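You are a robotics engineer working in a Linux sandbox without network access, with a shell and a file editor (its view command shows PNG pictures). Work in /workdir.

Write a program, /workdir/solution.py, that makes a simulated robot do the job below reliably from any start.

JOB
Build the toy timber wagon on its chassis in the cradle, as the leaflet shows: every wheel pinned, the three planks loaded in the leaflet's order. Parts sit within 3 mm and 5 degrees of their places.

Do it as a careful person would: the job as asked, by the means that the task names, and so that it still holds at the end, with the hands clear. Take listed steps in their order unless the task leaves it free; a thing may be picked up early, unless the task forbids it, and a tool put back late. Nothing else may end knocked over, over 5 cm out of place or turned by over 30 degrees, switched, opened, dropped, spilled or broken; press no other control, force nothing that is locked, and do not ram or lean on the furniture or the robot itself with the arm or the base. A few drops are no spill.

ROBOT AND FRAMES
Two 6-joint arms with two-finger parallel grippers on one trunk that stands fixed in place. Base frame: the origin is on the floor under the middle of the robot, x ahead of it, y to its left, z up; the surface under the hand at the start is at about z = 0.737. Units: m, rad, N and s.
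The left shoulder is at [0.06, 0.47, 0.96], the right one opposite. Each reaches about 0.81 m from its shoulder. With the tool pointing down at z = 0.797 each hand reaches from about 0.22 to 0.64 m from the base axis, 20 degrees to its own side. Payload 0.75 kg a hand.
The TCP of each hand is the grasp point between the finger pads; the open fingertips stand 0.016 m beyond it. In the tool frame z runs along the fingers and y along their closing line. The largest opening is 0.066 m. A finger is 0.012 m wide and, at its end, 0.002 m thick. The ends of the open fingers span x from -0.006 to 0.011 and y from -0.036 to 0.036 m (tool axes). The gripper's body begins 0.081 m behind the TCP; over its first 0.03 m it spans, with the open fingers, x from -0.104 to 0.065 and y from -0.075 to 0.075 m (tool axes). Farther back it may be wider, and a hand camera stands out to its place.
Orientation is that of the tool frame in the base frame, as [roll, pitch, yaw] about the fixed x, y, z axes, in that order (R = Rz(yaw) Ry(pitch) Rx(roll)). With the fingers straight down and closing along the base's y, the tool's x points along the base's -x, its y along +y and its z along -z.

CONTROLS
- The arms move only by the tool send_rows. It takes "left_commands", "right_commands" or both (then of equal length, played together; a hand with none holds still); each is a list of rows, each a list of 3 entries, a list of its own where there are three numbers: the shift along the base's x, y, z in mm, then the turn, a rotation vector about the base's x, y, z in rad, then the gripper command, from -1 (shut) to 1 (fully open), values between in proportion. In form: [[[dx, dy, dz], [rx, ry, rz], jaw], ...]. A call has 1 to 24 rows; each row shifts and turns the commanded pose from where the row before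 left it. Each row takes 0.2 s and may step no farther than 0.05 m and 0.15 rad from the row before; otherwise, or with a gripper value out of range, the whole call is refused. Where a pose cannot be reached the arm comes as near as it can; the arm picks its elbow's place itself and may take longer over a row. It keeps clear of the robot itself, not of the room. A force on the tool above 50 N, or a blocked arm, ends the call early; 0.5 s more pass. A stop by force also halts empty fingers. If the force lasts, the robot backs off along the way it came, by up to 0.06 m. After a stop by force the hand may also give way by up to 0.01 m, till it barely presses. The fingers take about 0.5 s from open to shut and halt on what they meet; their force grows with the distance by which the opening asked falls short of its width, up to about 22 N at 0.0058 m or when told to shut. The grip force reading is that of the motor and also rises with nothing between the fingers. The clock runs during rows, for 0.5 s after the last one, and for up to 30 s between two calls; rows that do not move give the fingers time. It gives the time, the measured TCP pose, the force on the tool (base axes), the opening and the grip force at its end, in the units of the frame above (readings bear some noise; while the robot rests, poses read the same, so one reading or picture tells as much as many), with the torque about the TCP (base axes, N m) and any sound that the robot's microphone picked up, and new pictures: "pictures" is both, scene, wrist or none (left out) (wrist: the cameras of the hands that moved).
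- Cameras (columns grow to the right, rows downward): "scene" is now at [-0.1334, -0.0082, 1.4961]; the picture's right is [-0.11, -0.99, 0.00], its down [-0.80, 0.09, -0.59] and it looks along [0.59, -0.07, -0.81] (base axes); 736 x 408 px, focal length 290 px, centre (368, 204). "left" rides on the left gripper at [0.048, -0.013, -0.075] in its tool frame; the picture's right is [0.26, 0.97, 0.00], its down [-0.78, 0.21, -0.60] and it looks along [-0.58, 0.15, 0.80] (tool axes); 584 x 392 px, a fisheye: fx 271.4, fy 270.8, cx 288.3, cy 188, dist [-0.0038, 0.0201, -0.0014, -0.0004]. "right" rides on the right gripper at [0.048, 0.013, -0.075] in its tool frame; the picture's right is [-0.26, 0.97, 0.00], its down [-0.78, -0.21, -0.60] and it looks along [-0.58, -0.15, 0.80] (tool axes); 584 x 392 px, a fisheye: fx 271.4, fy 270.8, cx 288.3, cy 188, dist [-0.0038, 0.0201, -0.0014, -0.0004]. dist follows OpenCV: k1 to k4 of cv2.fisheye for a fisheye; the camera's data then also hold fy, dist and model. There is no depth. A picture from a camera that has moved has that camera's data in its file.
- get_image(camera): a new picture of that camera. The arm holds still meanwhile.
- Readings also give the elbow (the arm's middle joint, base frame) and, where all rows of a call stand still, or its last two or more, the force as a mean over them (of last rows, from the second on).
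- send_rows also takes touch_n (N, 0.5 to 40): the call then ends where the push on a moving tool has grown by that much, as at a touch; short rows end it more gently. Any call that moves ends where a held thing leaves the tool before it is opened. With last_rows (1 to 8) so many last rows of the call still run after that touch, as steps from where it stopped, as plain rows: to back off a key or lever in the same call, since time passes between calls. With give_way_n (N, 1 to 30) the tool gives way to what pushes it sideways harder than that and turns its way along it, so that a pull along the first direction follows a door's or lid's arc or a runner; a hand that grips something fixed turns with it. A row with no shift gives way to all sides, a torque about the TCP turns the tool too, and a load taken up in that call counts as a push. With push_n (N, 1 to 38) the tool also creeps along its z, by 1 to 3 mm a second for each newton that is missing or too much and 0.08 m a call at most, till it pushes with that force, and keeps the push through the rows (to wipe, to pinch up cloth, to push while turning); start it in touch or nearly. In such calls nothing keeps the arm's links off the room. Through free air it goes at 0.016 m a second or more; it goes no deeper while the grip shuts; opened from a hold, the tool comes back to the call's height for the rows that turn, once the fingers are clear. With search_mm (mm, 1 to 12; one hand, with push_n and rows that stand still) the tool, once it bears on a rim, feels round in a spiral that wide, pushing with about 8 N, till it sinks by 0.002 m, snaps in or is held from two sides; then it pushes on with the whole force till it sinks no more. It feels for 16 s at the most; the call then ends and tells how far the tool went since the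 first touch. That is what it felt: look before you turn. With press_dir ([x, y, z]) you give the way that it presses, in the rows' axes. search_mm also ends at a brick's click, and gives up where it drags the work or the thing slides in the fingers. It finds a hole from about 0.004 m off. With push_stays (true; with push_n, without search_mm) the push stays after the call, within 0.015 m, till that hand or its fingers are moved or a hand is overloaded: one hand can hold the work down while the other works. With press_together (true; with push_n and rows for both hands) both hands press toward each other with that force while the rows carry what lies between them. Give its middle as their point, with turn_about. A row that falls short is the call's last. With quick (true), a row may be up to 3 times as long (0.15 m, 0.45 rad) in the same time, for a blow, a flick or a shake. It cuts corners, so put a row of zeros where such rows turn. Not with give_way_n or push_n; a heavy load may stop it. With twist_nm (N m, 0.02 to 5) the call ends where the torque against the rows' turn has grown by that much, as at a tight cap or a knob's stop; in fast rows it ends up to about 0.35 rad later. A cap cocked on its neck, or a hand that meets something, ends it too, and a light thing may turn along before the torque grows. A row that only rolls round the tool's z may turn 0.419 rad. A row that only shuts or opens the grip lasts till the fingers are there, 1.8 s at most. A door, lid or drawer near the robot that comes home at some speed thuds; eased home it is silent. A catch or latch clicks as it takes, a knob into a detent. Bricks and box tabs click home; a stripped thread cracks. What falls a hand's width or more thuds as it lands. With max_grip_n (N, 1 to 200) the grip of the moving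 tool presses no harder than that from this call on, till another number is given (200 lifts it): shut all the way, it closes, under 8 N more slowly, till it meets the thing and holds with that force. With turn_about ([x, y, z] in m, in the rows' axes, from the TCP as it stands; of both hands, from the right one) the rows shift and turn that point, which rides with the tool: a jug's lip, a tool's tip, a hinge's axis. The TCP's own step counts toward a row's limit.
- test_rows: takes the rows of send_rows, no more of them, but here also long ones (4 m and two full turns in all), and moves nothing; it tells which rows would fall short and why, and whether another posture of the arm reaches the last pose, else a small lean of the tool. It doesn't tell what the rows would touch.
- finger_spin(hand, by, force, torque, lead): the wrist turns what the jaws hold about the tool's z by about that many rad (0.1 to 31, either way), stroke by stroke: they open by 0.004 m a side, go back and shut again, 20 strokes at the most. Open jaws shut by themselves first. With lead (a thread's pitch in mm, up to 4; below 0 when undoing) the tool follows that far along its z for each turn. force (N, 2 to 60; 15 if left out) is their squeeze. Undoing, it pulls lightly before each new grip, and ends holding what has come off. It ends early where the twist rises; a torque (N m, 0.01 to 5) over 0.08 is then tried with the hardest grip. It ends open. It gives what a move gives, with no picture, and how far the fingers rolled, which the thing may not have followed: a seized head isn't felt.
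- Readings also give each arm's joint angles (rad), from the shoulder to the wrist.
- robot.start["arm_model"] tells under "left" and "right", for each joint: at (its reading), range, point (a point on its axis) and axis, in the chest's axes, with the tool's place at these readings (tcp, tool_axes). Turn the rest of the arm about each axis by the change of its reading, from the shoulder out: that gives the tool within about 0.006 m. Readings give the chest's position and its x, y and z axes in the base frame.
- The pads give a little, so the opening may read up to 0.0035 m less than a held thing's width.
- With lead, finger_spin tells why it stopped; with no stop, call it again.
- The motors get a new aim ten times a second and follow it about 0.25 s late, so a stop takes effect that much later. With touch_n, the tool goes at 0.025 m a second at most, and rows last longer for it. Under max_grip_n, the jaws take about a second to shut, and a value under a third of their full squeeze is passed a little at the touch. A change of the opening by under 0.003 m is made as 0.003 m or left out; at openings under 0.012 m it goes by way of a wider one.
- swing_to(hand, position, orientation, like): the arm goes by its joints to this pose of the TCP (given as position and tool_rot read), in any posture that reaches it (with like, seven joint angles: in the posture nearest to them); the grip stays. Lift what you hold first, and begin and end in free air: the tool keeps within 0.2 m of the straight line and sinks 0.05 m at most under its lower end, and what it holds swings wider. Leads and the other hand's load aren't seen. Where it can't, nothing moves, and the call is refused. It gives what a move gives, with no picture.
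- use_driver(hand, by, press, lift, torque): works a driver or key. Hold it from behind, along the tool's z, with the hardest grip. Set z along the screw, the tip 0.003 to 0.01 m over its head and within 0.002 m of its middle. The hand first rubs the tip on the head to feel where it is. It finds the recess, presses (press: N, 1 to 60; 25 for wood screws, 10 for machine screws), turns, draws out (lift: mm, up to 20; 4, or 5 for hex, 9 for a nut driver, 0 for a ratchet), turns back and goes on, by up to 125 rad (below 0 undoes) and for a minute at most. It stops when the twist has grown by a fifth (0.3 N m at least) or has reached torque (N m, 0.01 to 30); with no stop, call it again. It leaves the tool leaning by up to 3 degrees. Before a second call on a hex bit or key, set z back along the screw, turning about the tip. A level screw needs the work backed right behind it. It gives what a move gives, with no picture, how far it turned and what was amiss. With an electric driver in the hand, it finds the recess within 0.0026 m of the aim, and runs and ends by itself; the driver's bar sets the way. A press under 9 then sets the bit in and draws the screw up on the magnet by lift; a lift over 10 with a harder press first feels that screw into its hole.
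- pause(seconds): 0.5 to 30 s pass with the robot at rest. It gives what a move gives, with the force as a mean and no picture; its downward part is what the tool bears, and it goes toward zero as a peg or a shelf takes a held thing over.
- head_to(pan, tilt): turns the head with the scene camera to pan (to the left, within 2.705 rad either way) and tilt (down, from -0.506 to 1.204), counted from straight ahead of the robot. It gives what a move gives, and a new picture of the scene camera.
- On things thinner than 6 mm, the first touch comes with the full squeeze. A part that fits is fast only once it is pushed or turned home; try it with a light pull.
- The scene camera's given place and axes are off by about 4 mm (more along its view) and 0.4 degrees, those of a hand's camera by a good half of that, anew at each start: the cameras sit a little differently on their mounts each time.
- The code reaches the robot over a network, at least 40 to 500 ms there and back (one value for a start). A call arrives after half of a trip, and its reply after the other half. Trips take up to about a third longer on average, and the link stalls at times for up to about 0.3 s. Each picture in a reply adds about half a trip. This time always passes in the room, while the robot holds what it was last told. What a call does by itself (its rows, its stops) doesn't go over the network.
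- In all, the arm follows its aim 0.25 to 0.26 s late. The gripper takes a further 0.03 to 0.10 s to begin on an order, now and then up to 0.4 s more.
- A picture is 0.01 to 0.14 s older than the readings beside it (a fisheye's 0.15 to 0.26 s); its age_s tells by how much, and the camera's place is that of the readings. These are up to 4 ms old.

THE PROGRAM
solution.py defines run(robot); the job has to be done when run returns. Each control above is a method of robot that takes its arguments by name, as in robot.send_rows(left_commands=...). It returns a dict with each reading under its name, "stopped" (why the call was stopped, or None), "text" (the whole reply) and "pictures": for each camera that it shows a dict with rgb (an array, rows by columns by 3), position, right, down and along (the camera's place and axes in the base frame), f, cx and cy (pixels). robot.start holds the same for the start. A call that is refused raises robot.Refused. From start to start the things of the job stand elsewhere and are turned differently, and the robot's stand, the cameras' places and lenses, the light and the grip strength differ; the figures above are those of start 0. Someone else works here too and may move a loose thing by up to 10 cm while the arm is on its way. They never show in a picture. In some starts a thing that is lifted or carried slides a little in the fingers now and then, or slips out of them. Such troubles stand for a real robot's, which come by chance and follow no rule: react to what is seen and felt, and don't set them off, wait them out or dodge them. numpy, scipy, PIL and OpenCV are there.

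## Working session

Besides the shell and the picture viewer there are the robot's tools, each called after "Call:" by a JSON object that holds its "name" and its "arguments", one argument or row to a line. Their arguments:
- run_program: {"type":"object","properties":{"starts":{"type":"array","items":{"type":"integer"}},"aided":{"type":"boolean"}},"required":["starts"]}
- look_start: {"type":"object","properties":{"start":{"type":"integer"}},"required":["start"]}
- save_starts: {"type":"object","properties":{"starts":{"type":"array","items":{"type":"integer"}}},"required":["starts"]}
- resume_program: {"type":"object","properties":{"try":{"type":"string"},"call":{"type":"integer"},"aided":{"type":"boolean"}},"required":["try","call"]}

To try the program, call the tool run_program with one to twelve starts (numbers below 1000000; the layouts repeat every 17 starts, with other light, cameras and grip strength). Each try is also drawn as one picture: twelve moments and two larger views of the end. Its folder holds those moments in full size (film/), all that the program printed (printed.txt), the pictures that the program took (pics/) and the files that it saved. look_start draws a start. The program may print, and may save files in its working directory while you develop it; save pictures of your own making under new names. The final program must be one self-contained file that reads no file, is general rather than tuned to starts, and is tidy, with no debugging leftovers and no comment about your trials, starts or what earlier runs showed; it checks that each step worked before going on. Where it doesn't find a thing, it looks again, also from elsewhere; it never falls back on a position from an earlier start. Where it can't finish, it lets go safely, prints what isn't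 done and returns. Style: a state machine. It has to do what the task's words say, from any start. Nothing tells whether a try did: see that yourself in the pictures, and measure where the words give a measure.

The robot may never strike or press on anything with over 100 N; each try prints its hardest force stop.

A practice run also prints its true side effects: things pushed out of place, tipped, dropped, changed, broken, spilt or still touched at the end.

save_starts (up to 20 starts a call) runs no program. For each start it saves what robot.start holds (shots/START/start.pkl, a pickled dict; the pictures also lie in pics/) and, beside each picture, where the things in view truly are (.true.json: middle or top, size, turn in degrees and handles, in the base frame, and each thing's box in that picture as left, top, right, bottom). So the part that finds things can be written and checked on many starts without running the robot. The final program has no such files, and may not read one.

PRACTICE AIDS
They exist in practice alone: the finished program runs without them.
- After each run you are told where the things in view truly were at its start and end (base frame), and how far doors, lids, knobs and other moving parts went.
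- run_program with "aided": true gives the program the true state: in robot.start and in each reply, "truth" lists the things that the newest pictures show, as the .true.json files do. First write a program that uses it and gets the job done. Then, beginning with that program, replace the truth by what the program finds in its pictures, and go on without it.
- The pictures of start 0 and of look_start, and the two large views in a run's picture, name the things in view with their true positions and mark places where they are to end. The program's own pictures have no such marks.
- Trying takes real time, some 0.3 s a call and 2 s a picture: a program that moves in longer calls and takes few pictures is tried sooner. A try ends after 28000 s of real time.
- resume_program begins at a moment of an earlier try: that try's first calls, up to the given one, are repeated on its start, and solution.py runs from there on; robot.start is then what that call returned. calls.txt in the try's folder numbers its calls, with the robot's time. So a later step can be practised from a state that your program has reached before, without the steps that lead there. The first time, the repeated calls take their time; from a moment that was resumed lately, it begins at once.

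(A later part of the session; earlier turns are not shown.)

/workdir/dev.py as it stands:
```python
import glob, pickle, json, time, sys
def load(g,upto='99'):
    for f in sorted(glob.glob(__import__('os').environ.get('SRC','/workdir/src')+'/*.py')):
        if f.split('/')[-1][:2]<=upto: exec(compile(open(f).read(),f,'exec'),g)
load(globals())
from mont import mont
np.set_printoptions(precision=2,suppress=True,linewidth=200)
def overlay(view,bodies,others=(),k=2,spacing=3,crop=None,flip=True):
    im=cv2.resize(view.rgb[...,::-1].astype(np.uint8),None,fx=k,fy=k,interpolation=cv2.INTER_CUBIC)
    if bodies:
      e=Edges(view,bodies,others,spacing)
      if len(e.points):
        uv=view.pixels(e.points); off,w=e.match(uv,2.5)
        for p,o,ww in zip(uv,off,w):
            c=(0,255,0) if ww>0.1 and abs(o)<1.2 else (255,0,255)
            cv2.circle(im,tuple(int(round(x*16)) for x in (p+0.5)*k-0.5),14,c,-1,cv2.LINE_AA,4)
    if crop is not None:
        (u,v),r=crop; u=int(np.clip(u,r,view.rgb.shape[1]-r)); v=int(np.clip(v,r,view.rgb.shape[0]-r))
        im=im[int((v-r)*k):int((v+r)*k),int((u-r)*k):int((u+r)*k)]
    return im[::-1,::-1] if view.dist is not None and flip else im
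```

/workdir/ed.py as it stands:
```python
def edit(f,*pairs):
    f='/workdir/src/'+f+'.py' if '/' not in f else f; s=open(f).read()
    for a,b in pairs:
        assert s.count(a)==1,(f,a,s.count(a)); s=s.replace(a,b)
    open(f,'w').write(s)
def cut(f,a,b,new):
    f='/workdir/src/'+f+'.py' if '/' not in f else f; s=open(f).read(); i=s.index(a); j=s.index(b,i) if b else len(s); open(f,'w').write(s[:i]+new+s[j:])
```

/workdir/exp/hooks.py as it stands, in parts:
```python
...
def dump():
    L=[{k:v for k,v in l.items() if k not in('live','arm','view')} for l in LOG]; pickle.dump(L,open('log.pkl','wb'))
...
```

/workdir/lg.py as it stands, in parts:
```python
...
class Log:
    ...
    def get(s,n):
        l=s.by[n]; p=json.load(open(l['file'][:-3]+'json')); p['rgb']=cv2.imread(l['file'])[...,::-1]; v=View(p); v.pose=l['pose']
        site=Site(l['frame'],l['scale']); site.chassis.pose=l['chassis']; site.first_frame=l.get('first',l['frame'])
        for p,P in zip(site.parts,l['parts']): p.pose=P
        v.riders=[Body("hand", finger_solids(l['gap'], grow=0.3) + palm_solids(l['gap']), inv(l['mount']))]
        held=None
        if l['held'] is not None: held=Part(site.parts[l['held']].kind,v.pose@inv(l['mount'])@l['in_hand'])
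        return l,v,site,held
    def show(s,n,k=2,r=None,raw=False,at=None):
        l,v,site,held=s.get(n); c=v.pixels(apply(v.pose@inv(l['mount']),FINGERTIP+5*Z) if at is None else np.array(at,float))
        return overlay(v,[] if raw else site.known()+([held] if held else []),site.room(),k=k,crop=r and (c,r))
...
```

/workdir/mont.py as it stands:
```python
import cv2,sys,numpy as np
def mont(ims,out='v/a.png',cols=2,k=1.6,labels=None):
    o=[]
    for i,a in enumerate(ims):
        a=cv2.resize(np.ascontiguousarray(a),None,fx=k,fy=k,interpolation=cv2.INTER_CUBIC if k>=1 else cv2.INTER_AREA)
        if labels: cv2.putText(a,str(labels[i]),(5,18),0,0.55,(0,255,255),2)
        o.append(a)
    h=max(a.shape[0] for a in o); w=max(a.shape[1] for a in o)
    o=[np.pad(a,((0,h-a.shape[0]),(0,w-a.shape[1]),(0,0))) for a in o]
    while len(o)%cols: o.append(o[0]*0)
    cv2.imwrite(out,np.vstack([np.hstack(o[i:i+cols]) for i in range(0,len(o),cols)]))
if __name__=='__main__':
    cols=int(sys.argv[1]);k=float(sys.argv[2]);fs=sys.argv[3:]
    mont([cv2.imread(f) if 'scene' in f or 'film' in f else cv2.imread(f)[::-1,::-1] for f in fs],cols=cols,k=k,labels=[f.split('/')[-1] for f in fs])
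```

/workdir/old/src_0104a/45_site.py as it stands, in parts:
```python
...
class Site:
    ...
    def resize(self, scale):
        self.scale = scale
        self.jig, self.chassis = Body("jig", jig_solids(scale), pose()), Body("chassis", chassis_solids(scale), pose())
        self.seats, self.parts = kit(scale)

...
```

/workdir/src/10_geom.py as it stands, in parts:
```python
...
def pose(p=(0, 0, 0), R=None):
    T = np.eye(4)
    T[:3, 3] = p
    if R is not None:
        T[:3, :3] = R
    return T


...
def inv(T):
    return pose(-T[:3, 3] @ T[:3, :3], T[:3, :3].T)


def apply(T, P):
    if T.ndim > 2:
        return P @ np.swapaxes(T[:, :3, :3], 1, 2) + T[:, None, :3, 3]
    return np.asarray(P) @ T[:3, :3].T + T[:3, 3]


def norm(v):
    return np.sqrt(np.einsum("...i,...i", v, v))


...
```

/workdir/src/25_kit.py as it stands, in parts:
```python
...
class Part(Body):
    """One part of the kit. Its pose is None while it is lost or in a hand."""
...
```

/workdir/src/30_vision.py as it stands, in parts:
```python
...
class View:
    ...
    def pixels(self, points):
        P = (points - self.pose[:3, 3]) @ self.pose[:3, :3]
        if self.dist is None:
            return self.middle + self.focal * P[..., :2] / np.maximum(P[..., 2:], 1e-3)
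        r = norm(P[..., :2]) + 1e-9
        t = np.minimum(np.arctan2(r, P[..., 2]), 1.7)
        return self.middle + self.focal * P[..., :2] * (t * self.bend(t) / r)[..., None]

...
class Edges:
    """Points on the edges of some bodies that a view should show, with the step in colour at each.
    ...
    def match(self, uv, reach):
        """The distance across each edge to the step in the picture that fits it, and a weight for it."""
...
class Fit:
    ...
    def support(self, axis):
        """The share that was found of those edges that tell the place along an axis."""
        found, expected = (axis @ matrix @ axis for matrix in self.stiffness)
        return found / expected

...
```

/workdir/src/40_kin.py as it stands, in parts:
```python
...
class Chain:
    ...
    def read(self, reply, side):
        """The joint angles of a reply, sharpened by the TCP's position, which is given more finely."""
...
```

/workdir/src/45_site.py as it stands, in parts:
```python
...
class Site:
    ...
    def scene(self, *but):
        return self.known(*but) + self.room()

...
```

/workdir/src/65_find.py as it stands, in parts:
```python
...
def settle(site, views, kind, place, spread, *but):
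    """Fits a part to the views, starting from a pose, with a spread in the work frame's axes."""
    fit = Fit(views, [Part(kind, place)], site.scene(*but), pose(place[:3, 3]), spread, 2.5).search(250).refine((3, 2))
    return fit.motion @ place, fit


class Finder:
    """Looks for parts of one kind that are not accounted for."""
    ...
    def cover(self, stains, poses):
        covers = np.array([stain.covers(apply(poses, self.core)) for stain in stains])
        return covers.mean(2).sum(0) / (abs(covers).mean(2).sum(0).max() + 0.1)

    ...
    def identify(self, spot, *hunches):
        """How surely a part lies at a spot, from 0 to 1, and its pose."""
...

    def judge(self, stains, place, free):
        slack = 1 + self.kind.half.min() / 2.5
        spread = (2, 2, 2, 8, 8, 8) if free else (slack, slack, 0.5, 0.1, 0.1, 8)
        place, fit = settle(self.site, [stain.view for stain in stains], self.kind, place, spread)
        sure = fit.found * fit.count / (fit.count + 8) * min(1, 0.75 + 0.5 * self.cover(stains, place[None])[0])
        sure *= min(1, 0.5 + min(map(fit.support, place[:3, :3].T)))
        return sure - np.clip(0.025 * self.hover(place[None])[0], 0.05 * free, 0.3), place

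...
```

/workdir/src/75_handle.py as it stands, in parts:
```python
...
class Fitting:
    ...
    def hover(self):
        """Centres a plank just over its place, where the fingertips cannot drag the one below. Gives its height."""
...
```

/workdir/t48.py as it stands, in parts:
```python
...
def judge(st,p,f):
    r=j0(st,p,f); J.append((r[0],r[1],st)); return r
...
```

```bash
cd /workdir; cat src/30_vision.py; sed -n 1,40p src/20_model.py
```

```text
# ---------------------------------------------------------------- fitting models to pictures

class View:
    """A picture, its lens and the pose of its camera in the work frame."""

    def __init__(self, picture):
        self.rgb = np.array(picture["rgb"], np.uint8)
        self.focal = np.array([picture["f"], picture.get("fy", picture["f"])])
        self.middle = np.array([picture["cx"], picture["cy"]]) - 0.5
        self.dist = picture["dist"] if picture.get("model") == "fisheye" else None
        axes = np.array([picture["right"], picture["down"], picture["along"]]).T
        self.told = pose(np.array(picture["position"]) * 1000, Rotation.from_matrix(axes).as_matrix())
        self.pose = self.told
        self.riders = []
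        self.tint, self.blurs = tint_of(np.float32(self.rgb)), {}

    @property
    def hand(self):
        """The bodies that ride with the camera, in the work frame."""
        return [body.moved(self.pose @ body.pose) for body in self.riders]

    def soft(self, sigma):
        if sigma not in self.blurs:
            self.blurs = {sigma: cv2.GaussianBlur(self.tint, (0, 0), sigma)}
        return self.blurs[sigma]

    def bend(self, t):
        k, s = self.dist, t * t
        return 1 + s * (k[0] + s * (k[1] + s * (k[2] + s * k[3])))

    def pixels(self, points):
        P = (points - self.pose[:3, 3]) @ self.pose[:3, :3]
        if self.dist is None:
            return self.middle + self.focal * P[..., :2] / np.maximum(P[..., 2:], 1e-3)
        r = norm(P[..., :2]) + 1e-9
        t = np.minimum(np.arctan2(r, P[..., 2]), 1.7)
        return self.middle + self.focal * P[..., :2] * (t * self.bend(t) / r)[..., None]

    def rays(self, pixels):
        xy = (pixels - self.middle) / self.focal
        r = norm(xy)[..., None] + 1e-9
        t = np.arctan(r) if self.dist is None else r / self.bend(r / self.bend(r / self.bend(r)))
        return np.concatenate([xy / r * np.sin(t), np.cos(t)], -1) @ self.pose[:3, :3].T

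    def on_level(self, pixels, z):
        rays = self.rays(pixels)
        return self.pose[:3, 3] + rays * ((z - self.pose[2, 3]) / np.minimum(rays[..., 2], -1e-3))[..., None]

    def shows(self, pixels, margin=4):
        size = np.array(self.rgb.shape[1::-1])
        inside = ((pixels > margin) & (pixels < size - 1 - margin)).all(-1)
        return inside if self.dist is None else inside & (norm(pixels - self.middle) < LENS_CIRCLE - margin)


def sample(image, pixels):
    grid = np.asarray(pixels, np.float32)
    if not grid.size:
        return np.zeros(grid.shape[:-1] + image.shape[2:], np.float32)
    if grid.ndim == 2:
        return sample(image, grid[None])[0]
    return np.float32(cv2.remap(image, grid, None, cv2.INTER_LINEAR, borderMode=cv2.BORDER_REPLICATE))


def cast(eye, rays, bodies):
    """What each ray meets first: its distance, paint, surface normal and the number of the body."""
    depth, normal = np.full(len(rays), np.inf), np.zeros((len(rays), 3))
    paint, owner = np.full(len(rays), PAINT["room"]), np.full(len(rays), -1)
    for number, body in enumerate(bodies):
        start, local = apply(inv(body.pose), eye), rays @ body.pose[:3, :3]
        for solid in body.solids:
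            to = solid.centre - start
            graze = to @ to - solid.radius ** 2
            near = np.flatnonzero(local @ to > (np.sqrt(graze) if graze > 0 else -np.inf))
            if len(near):
                t, n = solid.hit(start, local[near])
                first = t < depth[near]
                i = near[first]
                depth[i], normal[i] = t[first], n[first] @ body.pose[:3, :3].T
                paint[i], owner[i] = PAINT[solid.paint], number
    return depth, paint, normal, owner


class Edges:
    """Points on the edges of some bodies that a view should show, with the step in colour at each.

    How bright an upright face is depends on the light, so the step is foreseen for two lightings.
    """

    def __init__(self, view, bodies, others, spacing=4.0):
        eye, self.view = view.pose[:3, 3], view
        points, tangents = [], []
        for body in bodies:
            start = apply(inv(body.pose), eye)
            for solid in body.solids:
                step = spacing * max(norm(solid.centre - start), solid.radius) / view.focal[0]
                P, D = map(np.concatenate, zip(*solid.outline(start, step)))
                points.append(apply(body.pose, P))
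                tangents.append(D @ body.pose[:3, :3].T)
        P, D = np.vstack(points), np.vstack(tangents)
        keep = view.shows(view.pixels(P))
        P, D = P[keep], D[keep]
        uv, far = view.pixels(P), norm(P - eye)
        across = unit(view.pixels(P + 0.05 * D) - uv)[:, ::-1] * (1, -1)
        rays = view.rays((uv + np.array([-0.6, 0.6, -2.5, 2.5])[:, None, None] * across).reshape(-1, 2))
        found = cast(eye, np.vstack([rays, unit(P - eye)]), list(bodies) + list(others) + view.hand)
        depth, paint, normal, owner = (a.reshape(5, len(P), *a.shape[1:]) for a in found)
        crease = paint[0] == paint[1]
        step = TINTS[paint[1]] - TINTS[paint[0]]
        step[:, 0] += 0.5 * (np.maximum(normal[1, :, 2], 0) - np.maximum(normal[0, :, 2], 0))
        mine = (owner[:2] >= 0) & (owner[:2] < len(bodies))
        keep = mine.any(0) & (depth[4] > far - 1.5) & (paint[:4] != PAINT["robot"]).all(0)
        keep &= ~crease | ((abs(step[:, 0]) > 0.2) & ((normal[0] * normal[1]).sum(1) < 0.5))
        keep &= (paint[:2] != PAINT["room"]).all(0) & ((paint[0] == paint[2]) | (paint[1] == paint[3]))
        trust = np.clip(norm(step * TINT_WEIGHT) / 0.35, 0.3, 1) * np.where(crease, 0.7, 1)
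        self.points, self.across, self.trust = P[keep], across[keep], trust[keep]
        self.zoom, self.outward = view.focal[0] / far[keep], (1.0 * mine[0] - mine[1])[keep]
        doubt = np.where(crease, 0.25, 0.5) * (1 - np.clip(normal[:2, :, 2].min(0), 0, 1))
        steps = (step + np.multiply.outer((-doubt, doubt), X))[:, keep] * TINT_WEIGHT
        self.probes = np.float32(unit(steps) * TINT_WEIGHT / np.clip(norm(steps), 0.2, 0.7)[..., None])

    def slopes(self, frame):
        """How the points move in the picture under a small twist of the frame that carries them, and under a swell."""
        uv = self.view.pixels(self.points)
        axes, arm = frame[:3, :3].T, self.points - frame[:3, 3]
        moves = [(a, 1e-2) for a in axes] + [(np.cross(a, arm), 1e-4) for a in axes]
        swell = self.across * (self.zoom * self.outward)[:, None]
        return uv, np.stack([(self.view.pixels(self.points + m * e) - uv) / e for m, e in moves] + [swell], -1)

    def agreement(self, uv, width, pick=slice(None)):
        """How well the expected steps show at these sets of pixels, from 0 to 1."""
        image, reach = self.view.soft(max(0.5 * width, 0.7)), width * self.across[pick]
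        step = sample(image, uv + reach) - sample(image, uv - reach)
        fit = np.maximum(*[np.einsum("...ni,ni->...n", step, probe[pick]) for probe in self.probes])
        return np.clip(fit, -0.3, 0.8) @ self.trust[pick] / (0.8 * self.trust[pick].sum())

    def match(self, uv, reach):
        """The distance across each edge to the step in the picture that fits it, and a weight for it."""
        t = np.arange(-reach - 2, reach + 2.01, 0.5)
        line = uv[:, None] + t[:, None] * self.across[:, None]
        beside = self.across[:, None, ::-1] * (1, -1)
        rgb, tint = (sum(sample(im, line + k * beside) for k in (-1, 0, 1)) / 3
                     for im in (self.view.rgb, self.view.tint))
        slope = norm(rgb[:, 4:] + rgb[:, 3:-1] - rgb[:, 1:-3] - rgb[:, :-4])
        fit = np.einsum("nti,kni->knt", tint[:, 6:] - tint[:, :-6], self.probes).max(0)
        before, here, after, t = slope[:, :-2], slope[:, 1:-1], slope[:, 2:], t[3:-3]
        sharp = 0.25 * np.clip((here - 20) / 40, 0, 1) * (fit > -0.03)
        merit = np.clip(fit + sharp, 0, 0.9) * (here >= before) * (here > after) * (here > 9)
        i, j = np.arange(len(uv)), (merit * np.exp(-0.7 * (t / reach) ** 2)).argmax(1)
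        bow = np.minimum(before[i, j] - 2 * here[i, j] + after[i, j], -1e-6)
        offset = t[j] + np.clip(0.25 * (before[i, j] - after[i, j]) / bow, -0.25, 0.25)
        return offset, self.trust * np.clip((merit[i, j] - 0.08) / 0.2, 0, 1)


class Fit:
    """Moves a group of bodies rigidly until their edges lie on those in the views.

    The spread says how far the group may be off (mm and degrees) along and about the axes of the frame, and the
    swell how much thicker or thinner the light may make it look. The result is the motion, and the share of the
    edges that were found.
    """

    def __init__(self, views, bodies, others, frame, spread, spacing=4.0, swell=0.001):
        self.views, self.bodies, self.others, self.frame, self.spacing = views, bodies, others, frame, spacing
        self.spread = np.r_[spread, swell] * (1, 1, 1, DEG, DEG, DEG, 1)
        self.twist, self.stiffness = np.zeros(7), [np.zeros((3, 3)), np.eye(3)]
        self.found = self.count = self.missing = self.score = 0.0

    @property
    def motion(self):
        return self.frame @ from_twist(self.twist[:6]) @ inv(self.frame)

    def support(self, axis):
        """The share that was found of those edges that tell the place along an axis."""
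        found, expected = (axis @ matrix @ axis for matrix in self.stiffness)
        return found / expected

    def edges(self, spacing):
        motion = self.motion
        sets = [Edges(v, [b.moved(motion @ b.pose) for b in self.bodies], self.others, spacing) for v in self.views]
        pivot = pose(apply(self.frame, self.twist[:3]), self.frame[:3, :3])
        return [(e, *e.slopes(pivot)) for e in sets if len(e.points) > 5]

    def advance(self, d):
        self.twist = np.r_[self.twist[:3] + d[:3], rotvec(rot(d[3:6]) @ rot(self.twist[3:6])), self.twist[6] + d[6]]

    def search(self, tries=500):
        """Finds the rough place by drawing twists, ever closer around the best ones."""
        sets, mean, cov = self.edges(1.5 * self.spacing), np.zeros(7), np.diag(self.spread ** 2)
        if not sets:
            return self
        picks = [RNG.permutation(len(uv))[:260] for _, uv, _ in sets]
        for _ in range(10):
            blur = np.sqrt(np.median(np.einsum("nij,jk,nik->n", sets[0][2], cov, sets[0][2])))
            width = min((1.5, 2.5, 4.0, 7.0), key=lambda w: abs(np.log(w / (0.45 * blur + 0.1))))
            d = RNG.multivariate_normal(mean, cov, tries)
            d[0] = mean
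            score = np.mean([e.agreement(uv[i] + np.moveaxis(J[i] @ d.T, 2, 0), width, i)
                             for (e, uv, J), i in zip(sets, picks)], 0)
            best = d[np.argsort(0.004 * (((d + self.twist) / self.spread) ** 2).sum(1) - score)[:tries // 25]]
            mean = best[:len(best) // 2].mean(0)
            cov = 0.85 * (best - mean).T @ (best - mean) / len(best) + 0.15 * cov
            if blur < 2:
                break
        self.advance(mean)
        return self

    def refine(self, reaches=(5, 2.5)):
        """Least squares on the distances between the model's edges and the picture's."""
        for reach in reaches:
            sets, d = self.edges(self.spacing), np.zeros(7)
            if not sets:
                self.found = self.count = self.missing = 0
                return self
            A = np.vstack([np.einsum("ni,nij->nj", e.across, J) for e, _, J in sets])
            for band in (reach, 0.6 * reach):
                offset, weight = map(np.concatenate, zip(*[e.match(uv + J @ d, reach) for e, uv, J in sets]))
                offset += A @ d
                for _ in range(5):
                    w = weight / (1 + ((offset - A @ d) / (0.6 * band)) ** 2) ** 2
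                    H = (A.T * w) @ A + np.diag(self.spread ** -2)
                    d = np.linalg.solve(H, (A.T * w) @ offset - self.twist / self.spread ** 2)
            trust, zoom = map(np.concatenate, zip(*[(e.trust, e.zoom) for e, _, _ in sets]))
            good = (abs(offset - A @ d) < np.maximum(1.2, 0.6 * zoom)) * weight
            self.count, self.missing, self.found = good.sum(), (trust - good).sum(), good.sum() / trust.sum()
            self.stiffness = [(A[:, :3].T * share) @ A[:, :3] + 3 * np.eye(3) for share in (good, trust)]
            self.score = np.mean([e.agreement(uv + J @ d, 1.5) for e, uv, J in sets])
            self.advance(d)
        return self


# ---------------------------------------------------------------- models of the kit and the hand
# The kit's sizes are those of its drawing; one scale, measured at the start, applies to all of them.

def tint_of(rgb):
    """Brightness and two hues on a log scale. The highlights, which the cameras squeeze, are spread again."""
    mix = np.float32([(0.3, 1, 0), (0.5, -1, -1), (0.2, 0, 1)])
    return (np.log(rgb + 14) - 0.3 * np.log(1 - (rgb / 290) ** 4)) @ mix


LENS_CIRCLE = 290
COLOURS = {"room": (120, 110, 100), "robot": (40, 38, 38), "finger": (42, 40, 38), "board": (126, 138, 119),
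           "fixture": (140, 151, 135), "bench": (211, 185, 128), "paper": (218, 212, 195), "blue": (85, 110, 165),
           "wood": (220, 187, 140), "hole": (55, 37, 24), "yellow": (200, 158, 36), "red": (168, 48, 40),
           "pin": (107, 78, 60), "stake": (205, 196, 172), "dark": (143, 104, 80), "pale": (238, 225, 180),
           "reddish": (212, 142, 94)}
PAINT = {name: number for number, name in enumerate(COLOURS)}
TINTS = tint_of(np.float32(list(COLOURS.values())))
TINT_WEIGHT = np.array([0.45, 1, 1])

AXLES = ((-38, 32), (98, 40))
AXLE_END, SHOULDER, PIN_HOLE, DECK, STAKE_HOLE = 89, 42, 78, 66, 28.5
RACK_X, PIN_RACK, STAKE_RACK, RACK_TOP = (-115, -70, -25, 20), -275, -340, 24
BOARD_X, BOARD_Y, BENCH = (-185, 155), (-430, 430), -12
ORIGIN = np.zeros(3)
FINGERTIP = np.array([3.8, 0, 16])
WIDEST = 66


def chassis_solids(s):
    solids = box("blue", (-72, 132), (-22, 22), (52, DECK), s) + box("blue", (-102, -72), (-8, 8), (54, 64), s)
    solids += hole((-93, 0, 64), Z, 3, s)
    for x, z in AXLES:
        solids += box("blue", (x - 11, x + 11), (-SHOULDER, SHOULDER), (z - 11, 52), s)
        for side in (1, -1):
            solids += lathe("wood", (x, 0, z), side * Y, [(SHOULDER, 7), (AXLE_END - 4, 7), (AXLE_END, 4.8)], s)
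            solids += hole((x, side * PIN_HOLE, z + 7), Z, 2.5, s)
            solids += lathe("wood", (x, side * 12, DECK), Z, [(0, 4), (8, 4), (12, 2.8)], s)
    return solids
```

```bash
cd /workdir; cat > t55.py <<'E'
from lg import *
g=Log('033_start173')
N=[n for n in (464,466,468,470,474,476,478,575,577,579,585) if n in g.by]
mont([g.show(n,3,70,True,at=(-37,-152.5,32)) for n in N],cols=4,k=1,labels=N)
E
python3 t55.py
```

```text
(no output)
```

View /workdir/v/a.png

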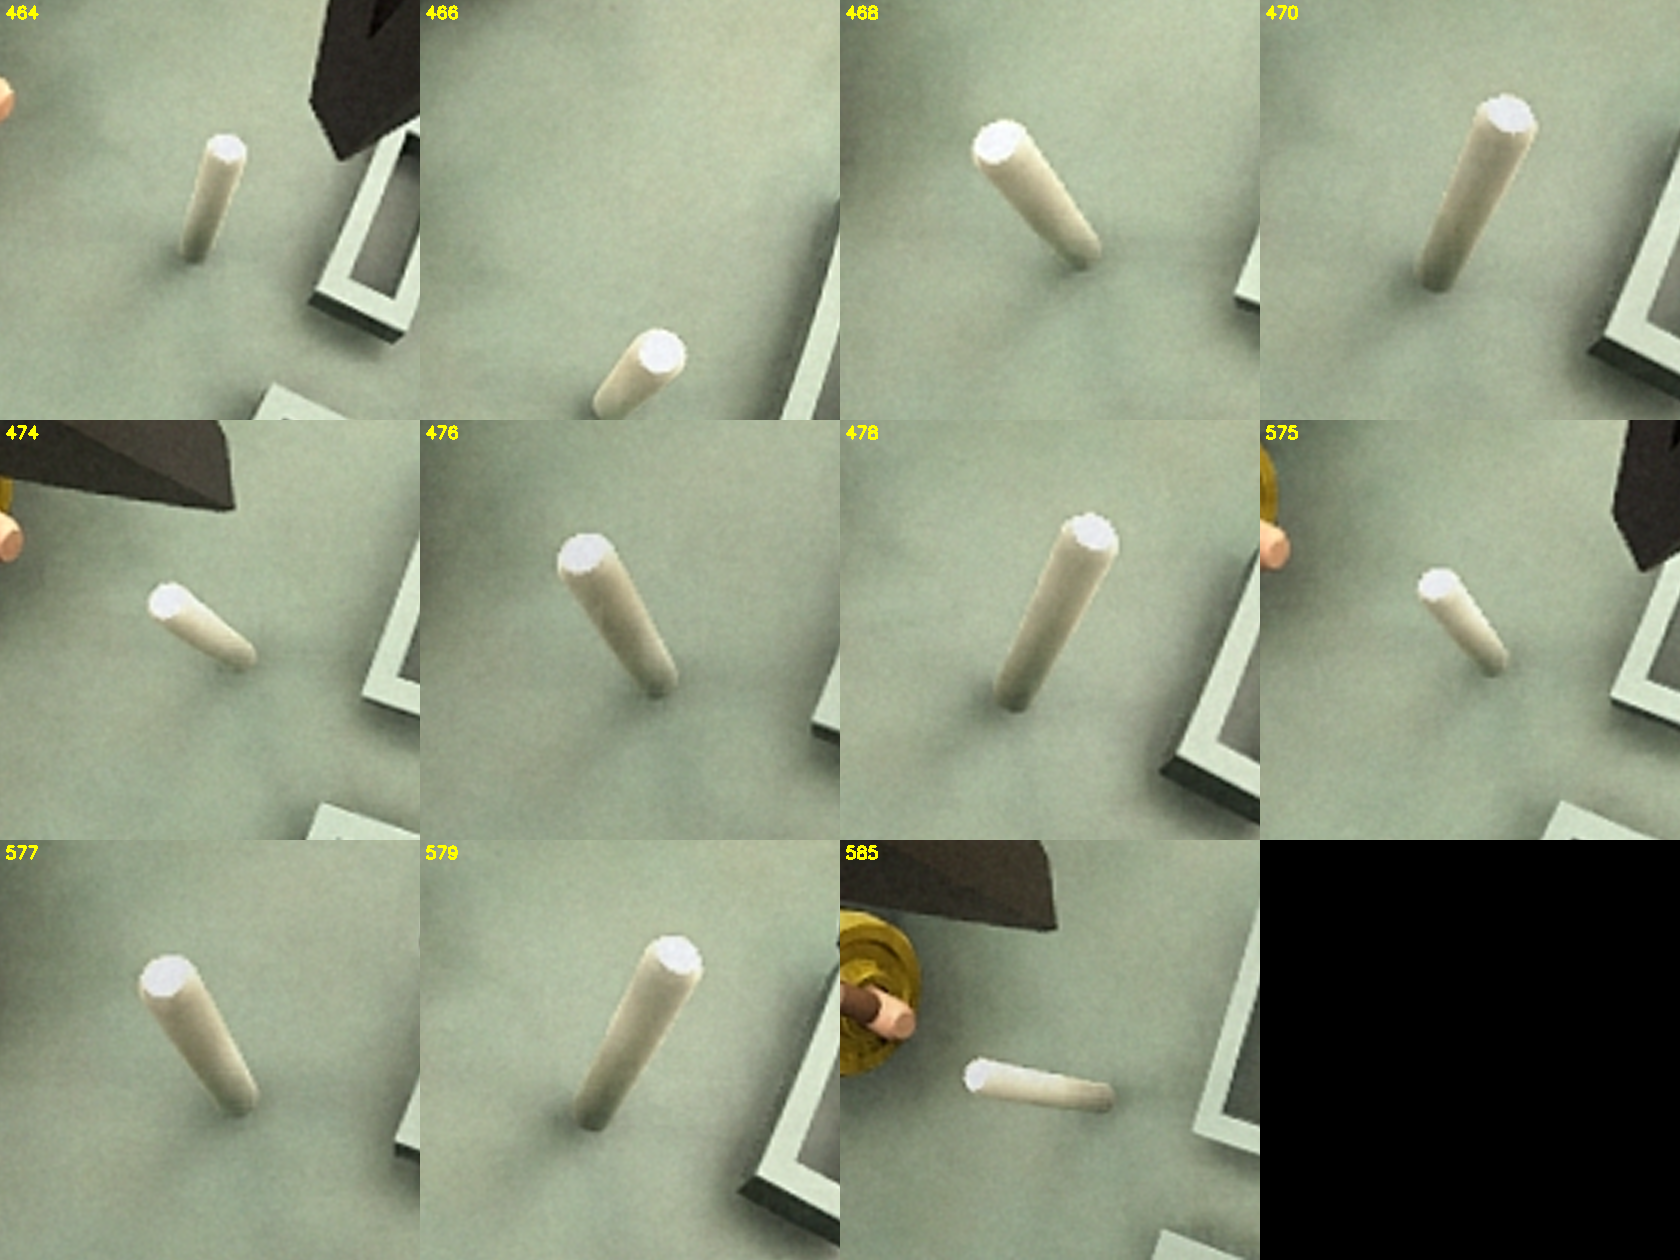

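```bash
cd /workdir; cat dev.py | head -40; cat > t56.py <<'E'
from lg import *
g=Log('033_start173')
ims=[]
for N in ((468,470),(476,478),(577,579)):
    vs=[g.get(n) for n in N]; site=vs[-1][2]; views=[v[1] for v in vs]
    kind=[p.kind for p in site.parts if p.name=='stake'][0]
    F=Finder(site,kind,views); place=pose((-37,-152.5,32*site.scale))
    place,fit=settle(site,views,kind,place,(3,3,.5,.1,.1,8))
    print(N,place[:3,3],'found %.2f count %.0f cover %.2f'%(fit.found,fit.count,F.cover(F.stains,place[None])[0]),[round(fit.support(a),2) for a in place[:3,:3].T],F.hover(place[None]))
    for v,st in zip(views,F.stains):
        e=Edges(v,[Part(kind,place)],site.scene(),2.5); uv=v.pixels(e.points); off,w=e.match(uv,2)
        c=v.pixels(place[:3,3]).astype(int); r=55;k=4
        im=cv2.resize(v.rgb[c[1]-r:c[1]+r,c[0]-r:c[0]+r,::-1],None,fx=k,fy=k,interpolation=cv2.INTER_CUBIC)
        for p,a,o,ww,t in zip(uv,e.across,off,w,e.trust):
            q=((p-c+r+.5)*k).astype(int); good=abs(o)<1.2
            cv2.circle(im,tuple(q),2,(0,int(255*ww/t),0) if good else (0,0,255),-1)
        ims.append(im)
        print(np.round(np.c_[off,w/e.trust,e.trust][::6].T,1))
mont(ims,cols=3,k=1)
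E
python3 t56.py
```

```text
import glob, pickle, json, time, sys
def load(g,upto='99'):
    for f in sorted(glob.glob(__import__('os').environ.get('SRC','/workdir/src')+'/*.py')):
        if f.split('/')[-1][:2]<=upto: exec(compile(open(f).read(),f,'exec'),g)
load(globals())
from mont import mont
np.set_printoptions(precision=2,suppress=True,linewidth=200)
def overlay(view,bodies,others=(),k=2,spacing=3,crop=None,flip=True):
    im=cv2.resize(view.rgb[...,::-1].astype(np.uint8),None,fx=k,fy=k,interpolation=cv2.INTER_CUBIC)
    if bodies:
      e=Edges(view,bodies,others,spacing)
      if len(e.points):
        uv=view.pixels(e.points); off,w=e.match(uv,2.5)
        for p,o,ww in zip(uv,off,w):
            c=(0,255,0) if ww>0.1 and abs(o)<1.2 else (255,0,255)
            cv2.circle(im,tuple(int(round(x*16)) for x in (p+0.5)*k-0.5),14,c,-1,cv2.LINE_AA,4)
    if crop is not None:
        (u,v),r=crop; u=int(np.clip(u,r,view.rgb.shape[1]-r)); v=int(np.clip(v,r,view.rgb.shape[0]-r))
        im=im[int((v-r)*k):int((v+r)*k),int((u-r)*k):int((u+r)*k)]
    return im[::-1,::-1] if view.dist is not None and flip else im
(468, 470) [ -37.36 -152.9    31.83] found 0.73 count 91 cover -0.36 [np.float64(0.94), np.float64(0.6), np.float64(0.98)] [0.]
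[[ 0.2  0.1  0.6  0.4  0.3  0.4 -0.1 -0.   0.2  0.  -0.   0.1  0.1 -1.5 -1.1 -0.2 -0.1 -0.1 -0.2 -0.2  0.3  0.3]
 [ 1.   1.   1.   1.   1.   1.   1.   1.   1.   1.   1.   1.   1.   1.   1.   1.   1.   1.   1.   1.   1.   1. ]
 [ 0.4  0.4  0.4  0.4  0.5  0.5  0.4  0.4  0.4  0.4  0.4  0.4  0.4  0.4  0.4  0.4  0.4  0.4  0.4  0.5  0.5  0.5]]
[[ 0.6 -2.8  0.7  1.3  0.8  0.6  1.5  1.6  1.7  1.4  1.6  1.6 -0.6 -1.9 -0.7 -0.9 -1.3 -1.6 -1.4 -1.5 -0.6  0.3  0.6 -0.5]
 [ 1.   0.   1.   1.   1.   1.   1.   1.   1.   1.   1.   1.   1.   1.   1.   1.   1.   1.   1.   1.   1.   1.   1.   1. ]
 [ 0.4  0.4  0.4  0.4  0.5  0.5  0.4  0.4  0.4  0.4  0.4  0.4  0.4  0.4  0.4  0.4  0.4  0.4  0.4  0.4  0.5  0.5  0.5  0.7]]
(476, 478) [ -37.01 -152.79   31.7 ] found 0.86 count 107 cover -0.39 [np.float64(0.96), np.float64(0.81), np.float64(0.99)] [0.]
[[-0.   0.1  0.3 -0.1  1.   0.3 -0.  -0.   0.1  0.  -0.1  0.1  0.5 -1.2 -0.6 -0.3 -0.2 -0.   0.1  1.1  0.9  0.5]
 [ 1.   1.   1.   1.   1.   1.   1.   1.   1.   1.   1.   1.   1.   1.   1.   1.   1.   1.   1.   1.   1.   1. ]
 [ 0.4  0.4  0.4  0.4  0.5  0.5  0.4  0.4  0.4  0.4  0.4  0.4  0.4  0.4  0.4  0.4  0.4  0.4  0.4  0.5  0.5  0.5]]
[[ 0.5  2.5  0.2  0.4  0.5  0.8  1.2  1.1  1.1  1.   1.2  1.2 -0.8 -1.  -1.2 -1.4 -1.5  0.1  0.3 -0.1  0.5  0.9 -0.4]
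 [ 1.   1.   1.   1.   1.   1.   1.   1.   1.   1.   1.   1.   1.   1.   1.   1.   1.   1.   1.   1.   1.   1.   1. ]
 [ 0.4  0.4  0.4  0.4  0.5  0.5  0.4  0.4  0.4  0.4  0.4  0.4  0.4  0.4  0.4  0.4  0.4  0.4  0.4  0.4  0.5  0.5  0.7]]
(577, 579) [ -37.13 -152.69   31.63] found 0.90 count 114 cover -0.36 [np.float64(0.97), np.float64(0.89), np.float64(0.98)] [0.]
[[ 0.1 -1.   0.3 -0.1  0.6  0.6  0.  -0.1 -0.1  0.1 -0.  -0.1  0.3 -0.9 -0.9 -0.5 -0.3 -0.1  0.1  0.1  0.6  0.5 -0.1]
 [ 1.   0.7  1.   1.   1.   1.   1.   1.   1.   1.   1.   1.   1.   1.   1.   1.   1.   1.   1.   1.   1.   1.   1. ]
 [ 0.4  0.4  0.4  0.4  0.5  0.5  0.4  0.4  0.4  0.4  0.4  0.4  0.4  0.4  0.4  0.4  0.4  0.4  0.4  0.4  0.5  0.5  0.5]]
[[ 0.4  2.4  0.1  2.1  0.4  0.9  0.9  0.9  0.6  0.6  0.7  0.7  0.9 -1.2 -1.4 -2.3 -0.1  0.3 -0.1 -0.   0.  -0.3  0.4]
 [ 1.   1.   1.   0.9  1.   1.   1.   1.   1.   1.   1.   1.   1.   1.   1.   1.   0.9  1.   1.   1.   1.   1.   1. ]
 [ 0.4  0.4  0.4  0.4  0.5  0.5  0.4  0.4  0.4  0.4  0.4  0.4  0.4  0.4  0.4  0.4  0.4  0.4  0.4  0.4  0.5  0.7  0.5]]
```

View /workdir/v/a.png

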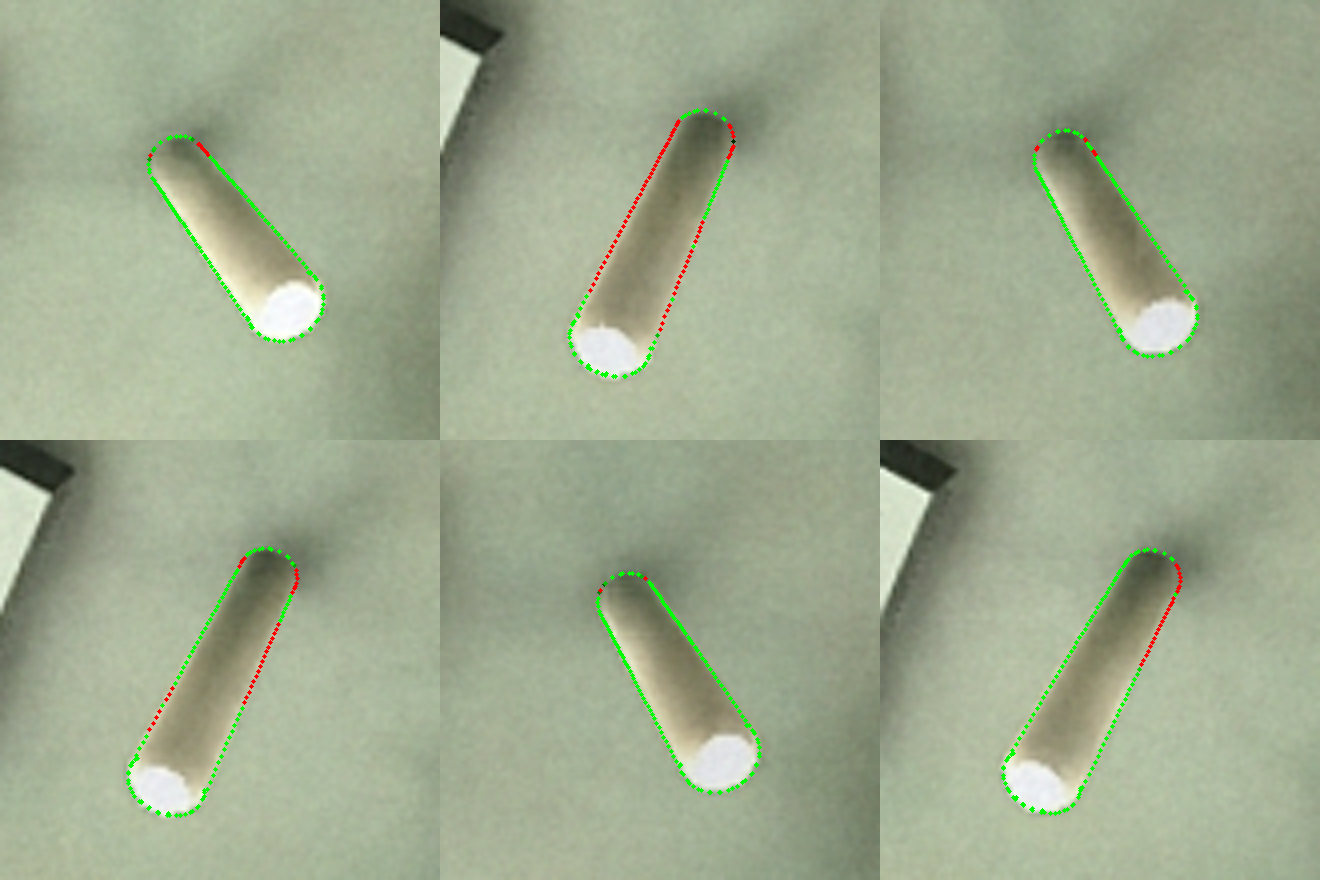

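```bash
cd /workdir; cat > t57.py <<'E'
# collect examine pairs
import re,glob,pickle,os
out=[]
for d in sorted(glob.glob('data/logs/0*')):
    if not os.path.exists(d+'/dev.txt') or not os.path.exists(d+'/log.pkl') or d.split('/')[-1][:3]<'017': continue
    L=open(d+'/dev.txt').read().split('\n'); idents={}; prev=None
    for l in L:
        m=re.match(r'(\d+) +ident (.*?) (\d+) ([-\d.]+) \[(.*?)\]',l)
        if m: idents[tuple(round(float(x),1) for x in m[5].split())]=m[2]
        m=re.match(r'(\d+) +look_at \[(.*?)\]',l)
        if m:
            t=tuple(round(float(x),1) for x in m[2].split())
            if prev and prev[1]==t and t in idents: out.append((d,idents[t],t,prev[0],int(m[1]))); prev=None
            else: prev=(int(m[1]),t)
pickle.dump(out,open('data/exam.pkl','wb'))
import collections
print(collections.Counter(o[1] for o in out))
E
python3 t57.py
```

```text
Counter({'linchpin': 249, 'bolster': 113, 'stake': 48, 'small wheel': 13, 'large wheel': 6, 'pale plank': 2, 'dark plank': 1})
```

```bash
cd /workdir; cat > t58.py <<'E'
from lg import *
import dev,os
E=pickle.load(open('data/exam.pkl','rb')); tag=sys.argv[1]; kinds=sys.argv[2].split(','); part=int(sys.argv[3]); parts=int(sys.argv[4])
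E=[e for e in E if e[1] in kinds][part::parts]; G={}; R=[]
for d,name,t,n1,n2 in E:
    if d not in G: G={d:Log(d)}
    g=G[d]
    try: a,b=g.get(n1),g.get(n2)
    except Exception as ex: continue
    site=a[2]; views=[a[1],b[1]]; kind=[p.kind for p in site.parts if p.name==name][0]
    dev.RNG=np.random.default_rng(1)
    F=Finder(site,kind,views); sure,place=F.identify(np.array(t))
    _,fit=settle(site,views,kind,place,(.5,.5,.5,1,1,1))
    c=apply(place,(0,0,-10*site.scale*(name=='linchpin')))
    T=[apply(inv(site.frame),np.array(x['centre'])*1000) for l in (a[0],b[0]) for x in l['truth'] or [] if 'centre' in x and all(w in x['name'] for w in name.split())]
    T=[p for p in T if all(norm(p-apply(q.pose,(0,0,-10*site.scale*(name=='linchpin'))))>13 for q in site.parts if q.pose is not None and q.name==name)]
    dist=min([norm(p-c) for p in T],default=999) if a[0]['truth'] is not None else -1
    R.append((d.split('/')[-1],n1,name,sure,fit.found,fit.count,F.cover(F.stains,place[None])[0],min(map(fit.support,place[:3,:3].T)),F.hover(place[None])[0],dist,place))
pickle.dump(R,open(f'/tmp/ex_{tag}_{part}.pkl','wb'))
E
cat > t59.py <<'E'
import pickle,glob,sys,numpy as np
np.set_printoptions(precision=0,suppress=True)
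R=sum((pickle.load(open(f,'rb')) for f in glob.glob(f'/tmp/ex_{sys.argv[1]}_*.pkl')),[])
for r in sorted(R,key=lambda r:(r[2],r[9]<15,r[3])):
    if len(sys.argv)>2 and (r[9]<15 and r[3]>float(sys.argv[3]) or r[9]>=15 and r[3]<float(sys.argv[2])): continue
    print(r[0][:3]+r[0][9:],r[1],r[2][:5],'sure %.2f found %.2f n %d cover %.2f sup %.2f hov %.1f dist %.0f'%r[3:10],r[10][:3,3])
E
time (python3 t58.py a stake 0 2 & python3 t58.py a stake 1 2; wait); python3 t59.py a
```

```text
033173 541 stake sure 0.04 found 0.19 n 18 cover -0.76 sup 0.16 hov 0.0 dist 104 [  15. -235.   17.]
033173 490 stake sure 0.04 found 0.45 n 66 cover -0.94 sup 0.24 hov 0.0 dist 83 [ -10. -227.   41.]
033173 597 stake sure 0.05 found 0.39 n 78 cover -0.95 sup 0.10 hov 0.1 dist 69 [ -32. -217.   44.]
01853 927 stake sure 0.16 found 0.43 n 4 cover 0.71 sup 0.53 hov 1.9 dist 932 [-137.  604.   -5.]
01852 543 stake sure 0.17 found 0.35 n 34 cover 0.00 sup 0.30 hov 0.0 dist 26 [   2. -264.   25.]
033173 624 stake sure 0.20 found 0.34 n 33 cover 0.89 sup 0.26 hov 0.0 dist 999 [371. 269.  -7.]
01858 558 stake sure 0.21 found 0.43 n 58 cover 0.32 sup 0.17 hov 0.0 dist 28 [ -27. -394.   28.]
01853 523 stake sure 0.21 found 0.59 n 72 cover -0.16 sup 0.24 hov 0.0 dist 76 [  27. -334.   33.]
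01853 623 stake sure 0.28 found 0.73 n 45 cover 0.89 sup 0.40 hov 8.8 dist 882 [-138.  554.    2.]
01853 686 stake sure 0.28 found 0.51 n 63 cover 0.70 sup 0.17 hov 0.0 dist 729 [-38. 407.   0.]
01853 765 stake sure 0.28 found 0.49 n 39 cover 0.87 sup 0.21 hov 0.0 dist 878 [-142.  549.   -7.]
033173 563 stake sure 0.29 found 0.45 n 52 cover 0.77 sup 0.33 hov 0.5 dist 999 [325. 270.  21.]
033173 511 stake sure 0.30 found 0.50 n 63 cover 0.86 sup 0.28 hov 0.0 dist 999 [331. 270.  22.]
01853 752 stake sure 0.32 found 0.42 n 34 cover 0.88 sup 0.43 hov 0.0 dist 789 [-148.  461.   19.]
01853 654 stake sure 0.34 found 0.64 n 50 cover -0.11 sup 0.64 hov 0.0 dist 80 [  30. -324.   24.]
01853 648 stake sure 0.34 found 0.51 n 64 cover 0.24 sup 0.49 hov 1.7 dist 55 [   3. -334.   29.]
01853 677 stake sure 0.41 found 0.30 n 34 cover 0.67 sup 0.14 hov 0.0 dist 801 [-139.  474.   19.]
01858 499 stake sure 0.41 found 0.62 n 58 cover 0.19 sup 0.54 hov 0.0 dist 48 [   3. -338.   25.]
033173 603 stake sure 0.43 found 0.83 n 12 cover 0.00 sup 0.81 hov 0.0 dist 85 [-27. -65.  27.]
033173 628 stake sure 0.47 found 0.53 n 64 cover 0.88 sup 0.52 hov 0.0 dist 999 [293. 241.  -7.]
01853 899 stake sure 0.52 found 0.72 n 38 cover 0.56 sup 0.37 hov 0.0 dist 850 [-130.  522.   -7.]
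01853 759 stake sure 0.53 found 0.74 n 26 cover 0.74 sup 0.35 hov 0.0 dist 809 [-142.  482.   19.]
01853 615 stake sure 0.55 found 0.76 n 20 cover 0.78 sup 0.51 hov 0.0 dist 810 [-142.  481.   -7.]
01853 721 stake sure 0.56 found 0.77 n 25 cover 0.79 sup 0.46 hov 0.0 dist 807 [-143.  478.   -7.]
01853 558 stake sure 0.59 found 0.81 n 26 cover 0.34 sup 0.84 hov 0.0 dist 859 [-131.  533.   19.]
01853 658 stake sure 0.22 found 0.58 n 96 cover -0.47 sup 0.63 hov 0.1 dist 6 [ -39. -323.   53.]
01852 536 stake sure 0.26 found 0.63 n 77 cover -0.18 sup 0.29 hov 0.6 dist 12 [  -1. -281.   28.]
01853 664 stake sure 0.43 found 0.86 n 106 cover -0.43 sup 0.85 hov 0.0 dist 3 [ -43. -319.   54.]
033173 468 stake sure 0.43 found 0.83 n 103 cover -0.24 sup 0.80 hov 0.0 dist 6 [ -37. -152.   31.]
033173 577 stake sure 0.47 found 0.88 n 110 cover -0.23 sup 0.89 hov 0.0 dist 6 [ -37. -152.   31.]
033173 476 stake sure 0.48 found 0.87 n 108 cover -0.29 sup 0.82 hov 0.0 dist 6 [ -37. -153.   32.]
01852 591 stake sure 0.52 found 0.87 n 96 cover 0.13 sup 0.70 hov 5.3 dist 4 [  -0. -287.   22.]
01852 565 stake sure 0.62 found 0.85 n 101 cover 0.18 sup 0.84 hov 0.5 dist 4 [  -0. -287.   22.]
01852 607 stake sure 0.64 found 0.89 n 109 cover 0.17 sup 0.84 hov 0.5 dist 4 [  -0. -287.   22.]
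01852 550 stake sure 0.70 found 0.95 n 104 cover 0.21 sup 0.92 hov 0.7 dist 4 [  -0. -287.   22.]
01858 453 stake sure 0.72 found 0.80 n 87 cover 0.52 sup 0.74 hov 0.2 dist 9 [ -12. -376.    5.]
01858 621 stake sure 0.76 found 0.90 n 123 cover 0.69 sup 0.83 hov 3.6 dist 10 [ -31. -403.    5.]
01856 514 stake sure 0.78 found 0.85 n 99 cover 0.95 sup 0.81 hov 0.7 dist 5 [  11. -289.   28.]
033178 525 stake sure 0.82 found 0.89 n 103 cover 0.94 sup 0.87 hov 0.2 dist 7 [ -95. -130.    5.]
01852 677 stake sure 0.86 found 0.93 n 98 cover 0.82 sup 0.82 hov 0.3 dist 3 [ -61. -375.    5.]
01851 683 stake sure 0.87 found 0.98 n 123 cover 0.92 sup 0.91 hov 0.1 dist 3 [ -40. -319.   27.]
01851 505 stake sure 0.88 found 0.98 n 124 cover 0.64 sup 0.93 hov 0.5 dist 4 [ -40. -319.   27.]
01851 724 stake sure 0.90 found 0.97 n 114 cover 0.51 sup 0.84 hov 0.1 dist 3 [ -40. -319.   27.]
01851 554 stake sure 0.91 found 0.98 n 123 cover 0.88 sup 0.93 hov 0.1 dist 3 [ -40. -319.   27.]
01851 765 stake sure 0.92 found 0.98 n 123 cover 0.91 sup 0.93 hov 0.0 dist 3 [ -40. -319.   27.]
01851 635 stake sure 0.92 found 0.98 n 129 cover 0.91 sup 0.93 hov 0.1 dist 3 [ -40. -319.   27.]
01851 720 stake sure 0.93 found 0.99 n 124 cover 0.88 sup 0.94 hov 0.0 dist 3 [ -40. -319.   27.]
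01851 631 stake sure 0.93 found 0.98 n 124 cover 0.68 sup 0.94 hov 0.0 dist 3 [ -40. -319.   27.]
real	0m57.366s
user	1m34.817s
sys	0m2.014s
```

```bash
cd /workdir; (python3 t58.py a2 "linchpin,bolster,small wheel,large wheel" 0 6 & python3 t58.py a2 "linchpin,bolster,small wheel,large wheel" 1 6; wait); python3 - <<'E'
from ed import *
edit('65_find',('''    def judge(self, stains, place, free):
''','''    def judge(self, stains, place, free):
        """The more of its outline shows, the less a part's colour counts, which its own shade may hide."""
'''),('''        sure = fit.found * fit.count / (fit.count + 8) * min(1, 0.75 + 0.5 * self.cover(stains, place[None])[0])
''','''        colour = 0.75 + 0.5 * self.cover(stains, place[None])[0] + max(fit.count - fit.missing, 0) / 200
        sure = fit.found * fit.count / (fit.count + 8) * min(1, colour)
'''))
E
(python3 t58.py b stake 0 2 & python3 t58.py b stake 1 2; wait); python3 t59.py b 0.45 0.75; (python3 t58.py b2 "linchpin,bolster,small wheel,large wheel" 0 6 & python3 t58.py b2 "linchpin,bolster,small wheel,large wheel" 1 6; wait); echo; python3 t59.py a2 0.45 0.72; echo;  python3 t59.py b2 0.45 0.72
```

```text
01858 499 stake sure 0.46 found 0.62 n 58 cover 0.19 sup 0.54 hov 0.0 dist 48 [   3. -338.   25.]
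033173 628 stake sure 0.47 found 0.53 n 64 cover 0.88 sup 0.52 hov 0.0 dist 999 [293. 241.  -7.]
033173 603 stake sure 0.51 found 0.83 n 12 cover 0.00 sup 0.81 hov 0.0 dist 85 [-27. -65.  27.]
01853 899 stake sure 0.52 found 0.72 n 38 cover 0.56 sup 0.37 hov 0.0 dist 850 [-130.  522.   -7.]
01853 759 stake sure 0.53 found 0.74 n 26 cover 0.74 sup 0.35 hov 0.0 dist 809 [-142.  482.   19.]
01853 615 stake sure 0.55 found 0.76 n 20 cover 0.78 sup 0.51 hov 0.0 dist 810 [-142.  481.   -7.]
01853 721 stake sure 0.56 found 0.77 n 25 cover 0.79 sup 0.46 hov 0.0 dist 807 [-143.  478.   -7.]
01853 558 stake sure 0.64 found 0.81 n 26 cover 0.34 sup 0.84 hov 0.0 dist 859 [-131.  533.   19.]
01853 658 stake sure 0.29 found 0.58 n 96 cover -0.47 sup 0.63 hov 0.1 dist 6 [ -39. -323.   53.]
01852 536 stake sure 0.34 found 0.63 n 77 cover -0.18 sup 0.29 hov 0.6 dist 12 [  -1. -281.   28.]
01852 591 stake sure 0.67 found 0.87 n 96 cover 0.13 sup 0.70 hov 5.3 dist 4 [  -0. -287.   22.]
033173 468 stake sure 0.71 found 0.82 n 103 cover -0.24 sup 0.81 hov 0.0 dist 6 [ -37. -152.   31.]
01858 453 stake sure 0.72 found 0.80 n 87 cover 0.52 sup 0.74 hov 0.2 dist 9 [ -12. -376.    5.]
01852 565 stake sure 0.74 found 0.85 n 101 cover 0.18 sup 0.84 hov 0.5 dist 4 [  -0. -287.   22.]

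0321785 58 linch sure 0.53 found 0.61 n 86 cover 0.95 sup 0.54 hov 0.0 dist 11 [ -32. -242.   22.]
027145 122 linch sure 0.70 found 0.75 n 130 cover 0.95 sup 0.73 hov 0.3 dist 2 [-188. -140.   -6.]
027145 109 linch sure 0.70 found 0.74 n 128 cover 0.95 sup 0.71 hov 0.3 dist 2 [-188. -140.   -6.]

0321785 58 linch sure 0.53 found 0.61 n 86 cover 0.95 sup 0.54 hov 0.0 dist 11 [ -32. -242.   22.]
027145 122 linch sure 0.70 found 0.75 n 130 cover 0.95 sup 0.73 hov 0.3 dist 2 [-188. -140.   -6.]
027145 109 linch sure 0.70 found 0.74 n 128 cover 0.95 sup 0.71 hov 0.3 dist 2 [-188. -140.   -6.]
```

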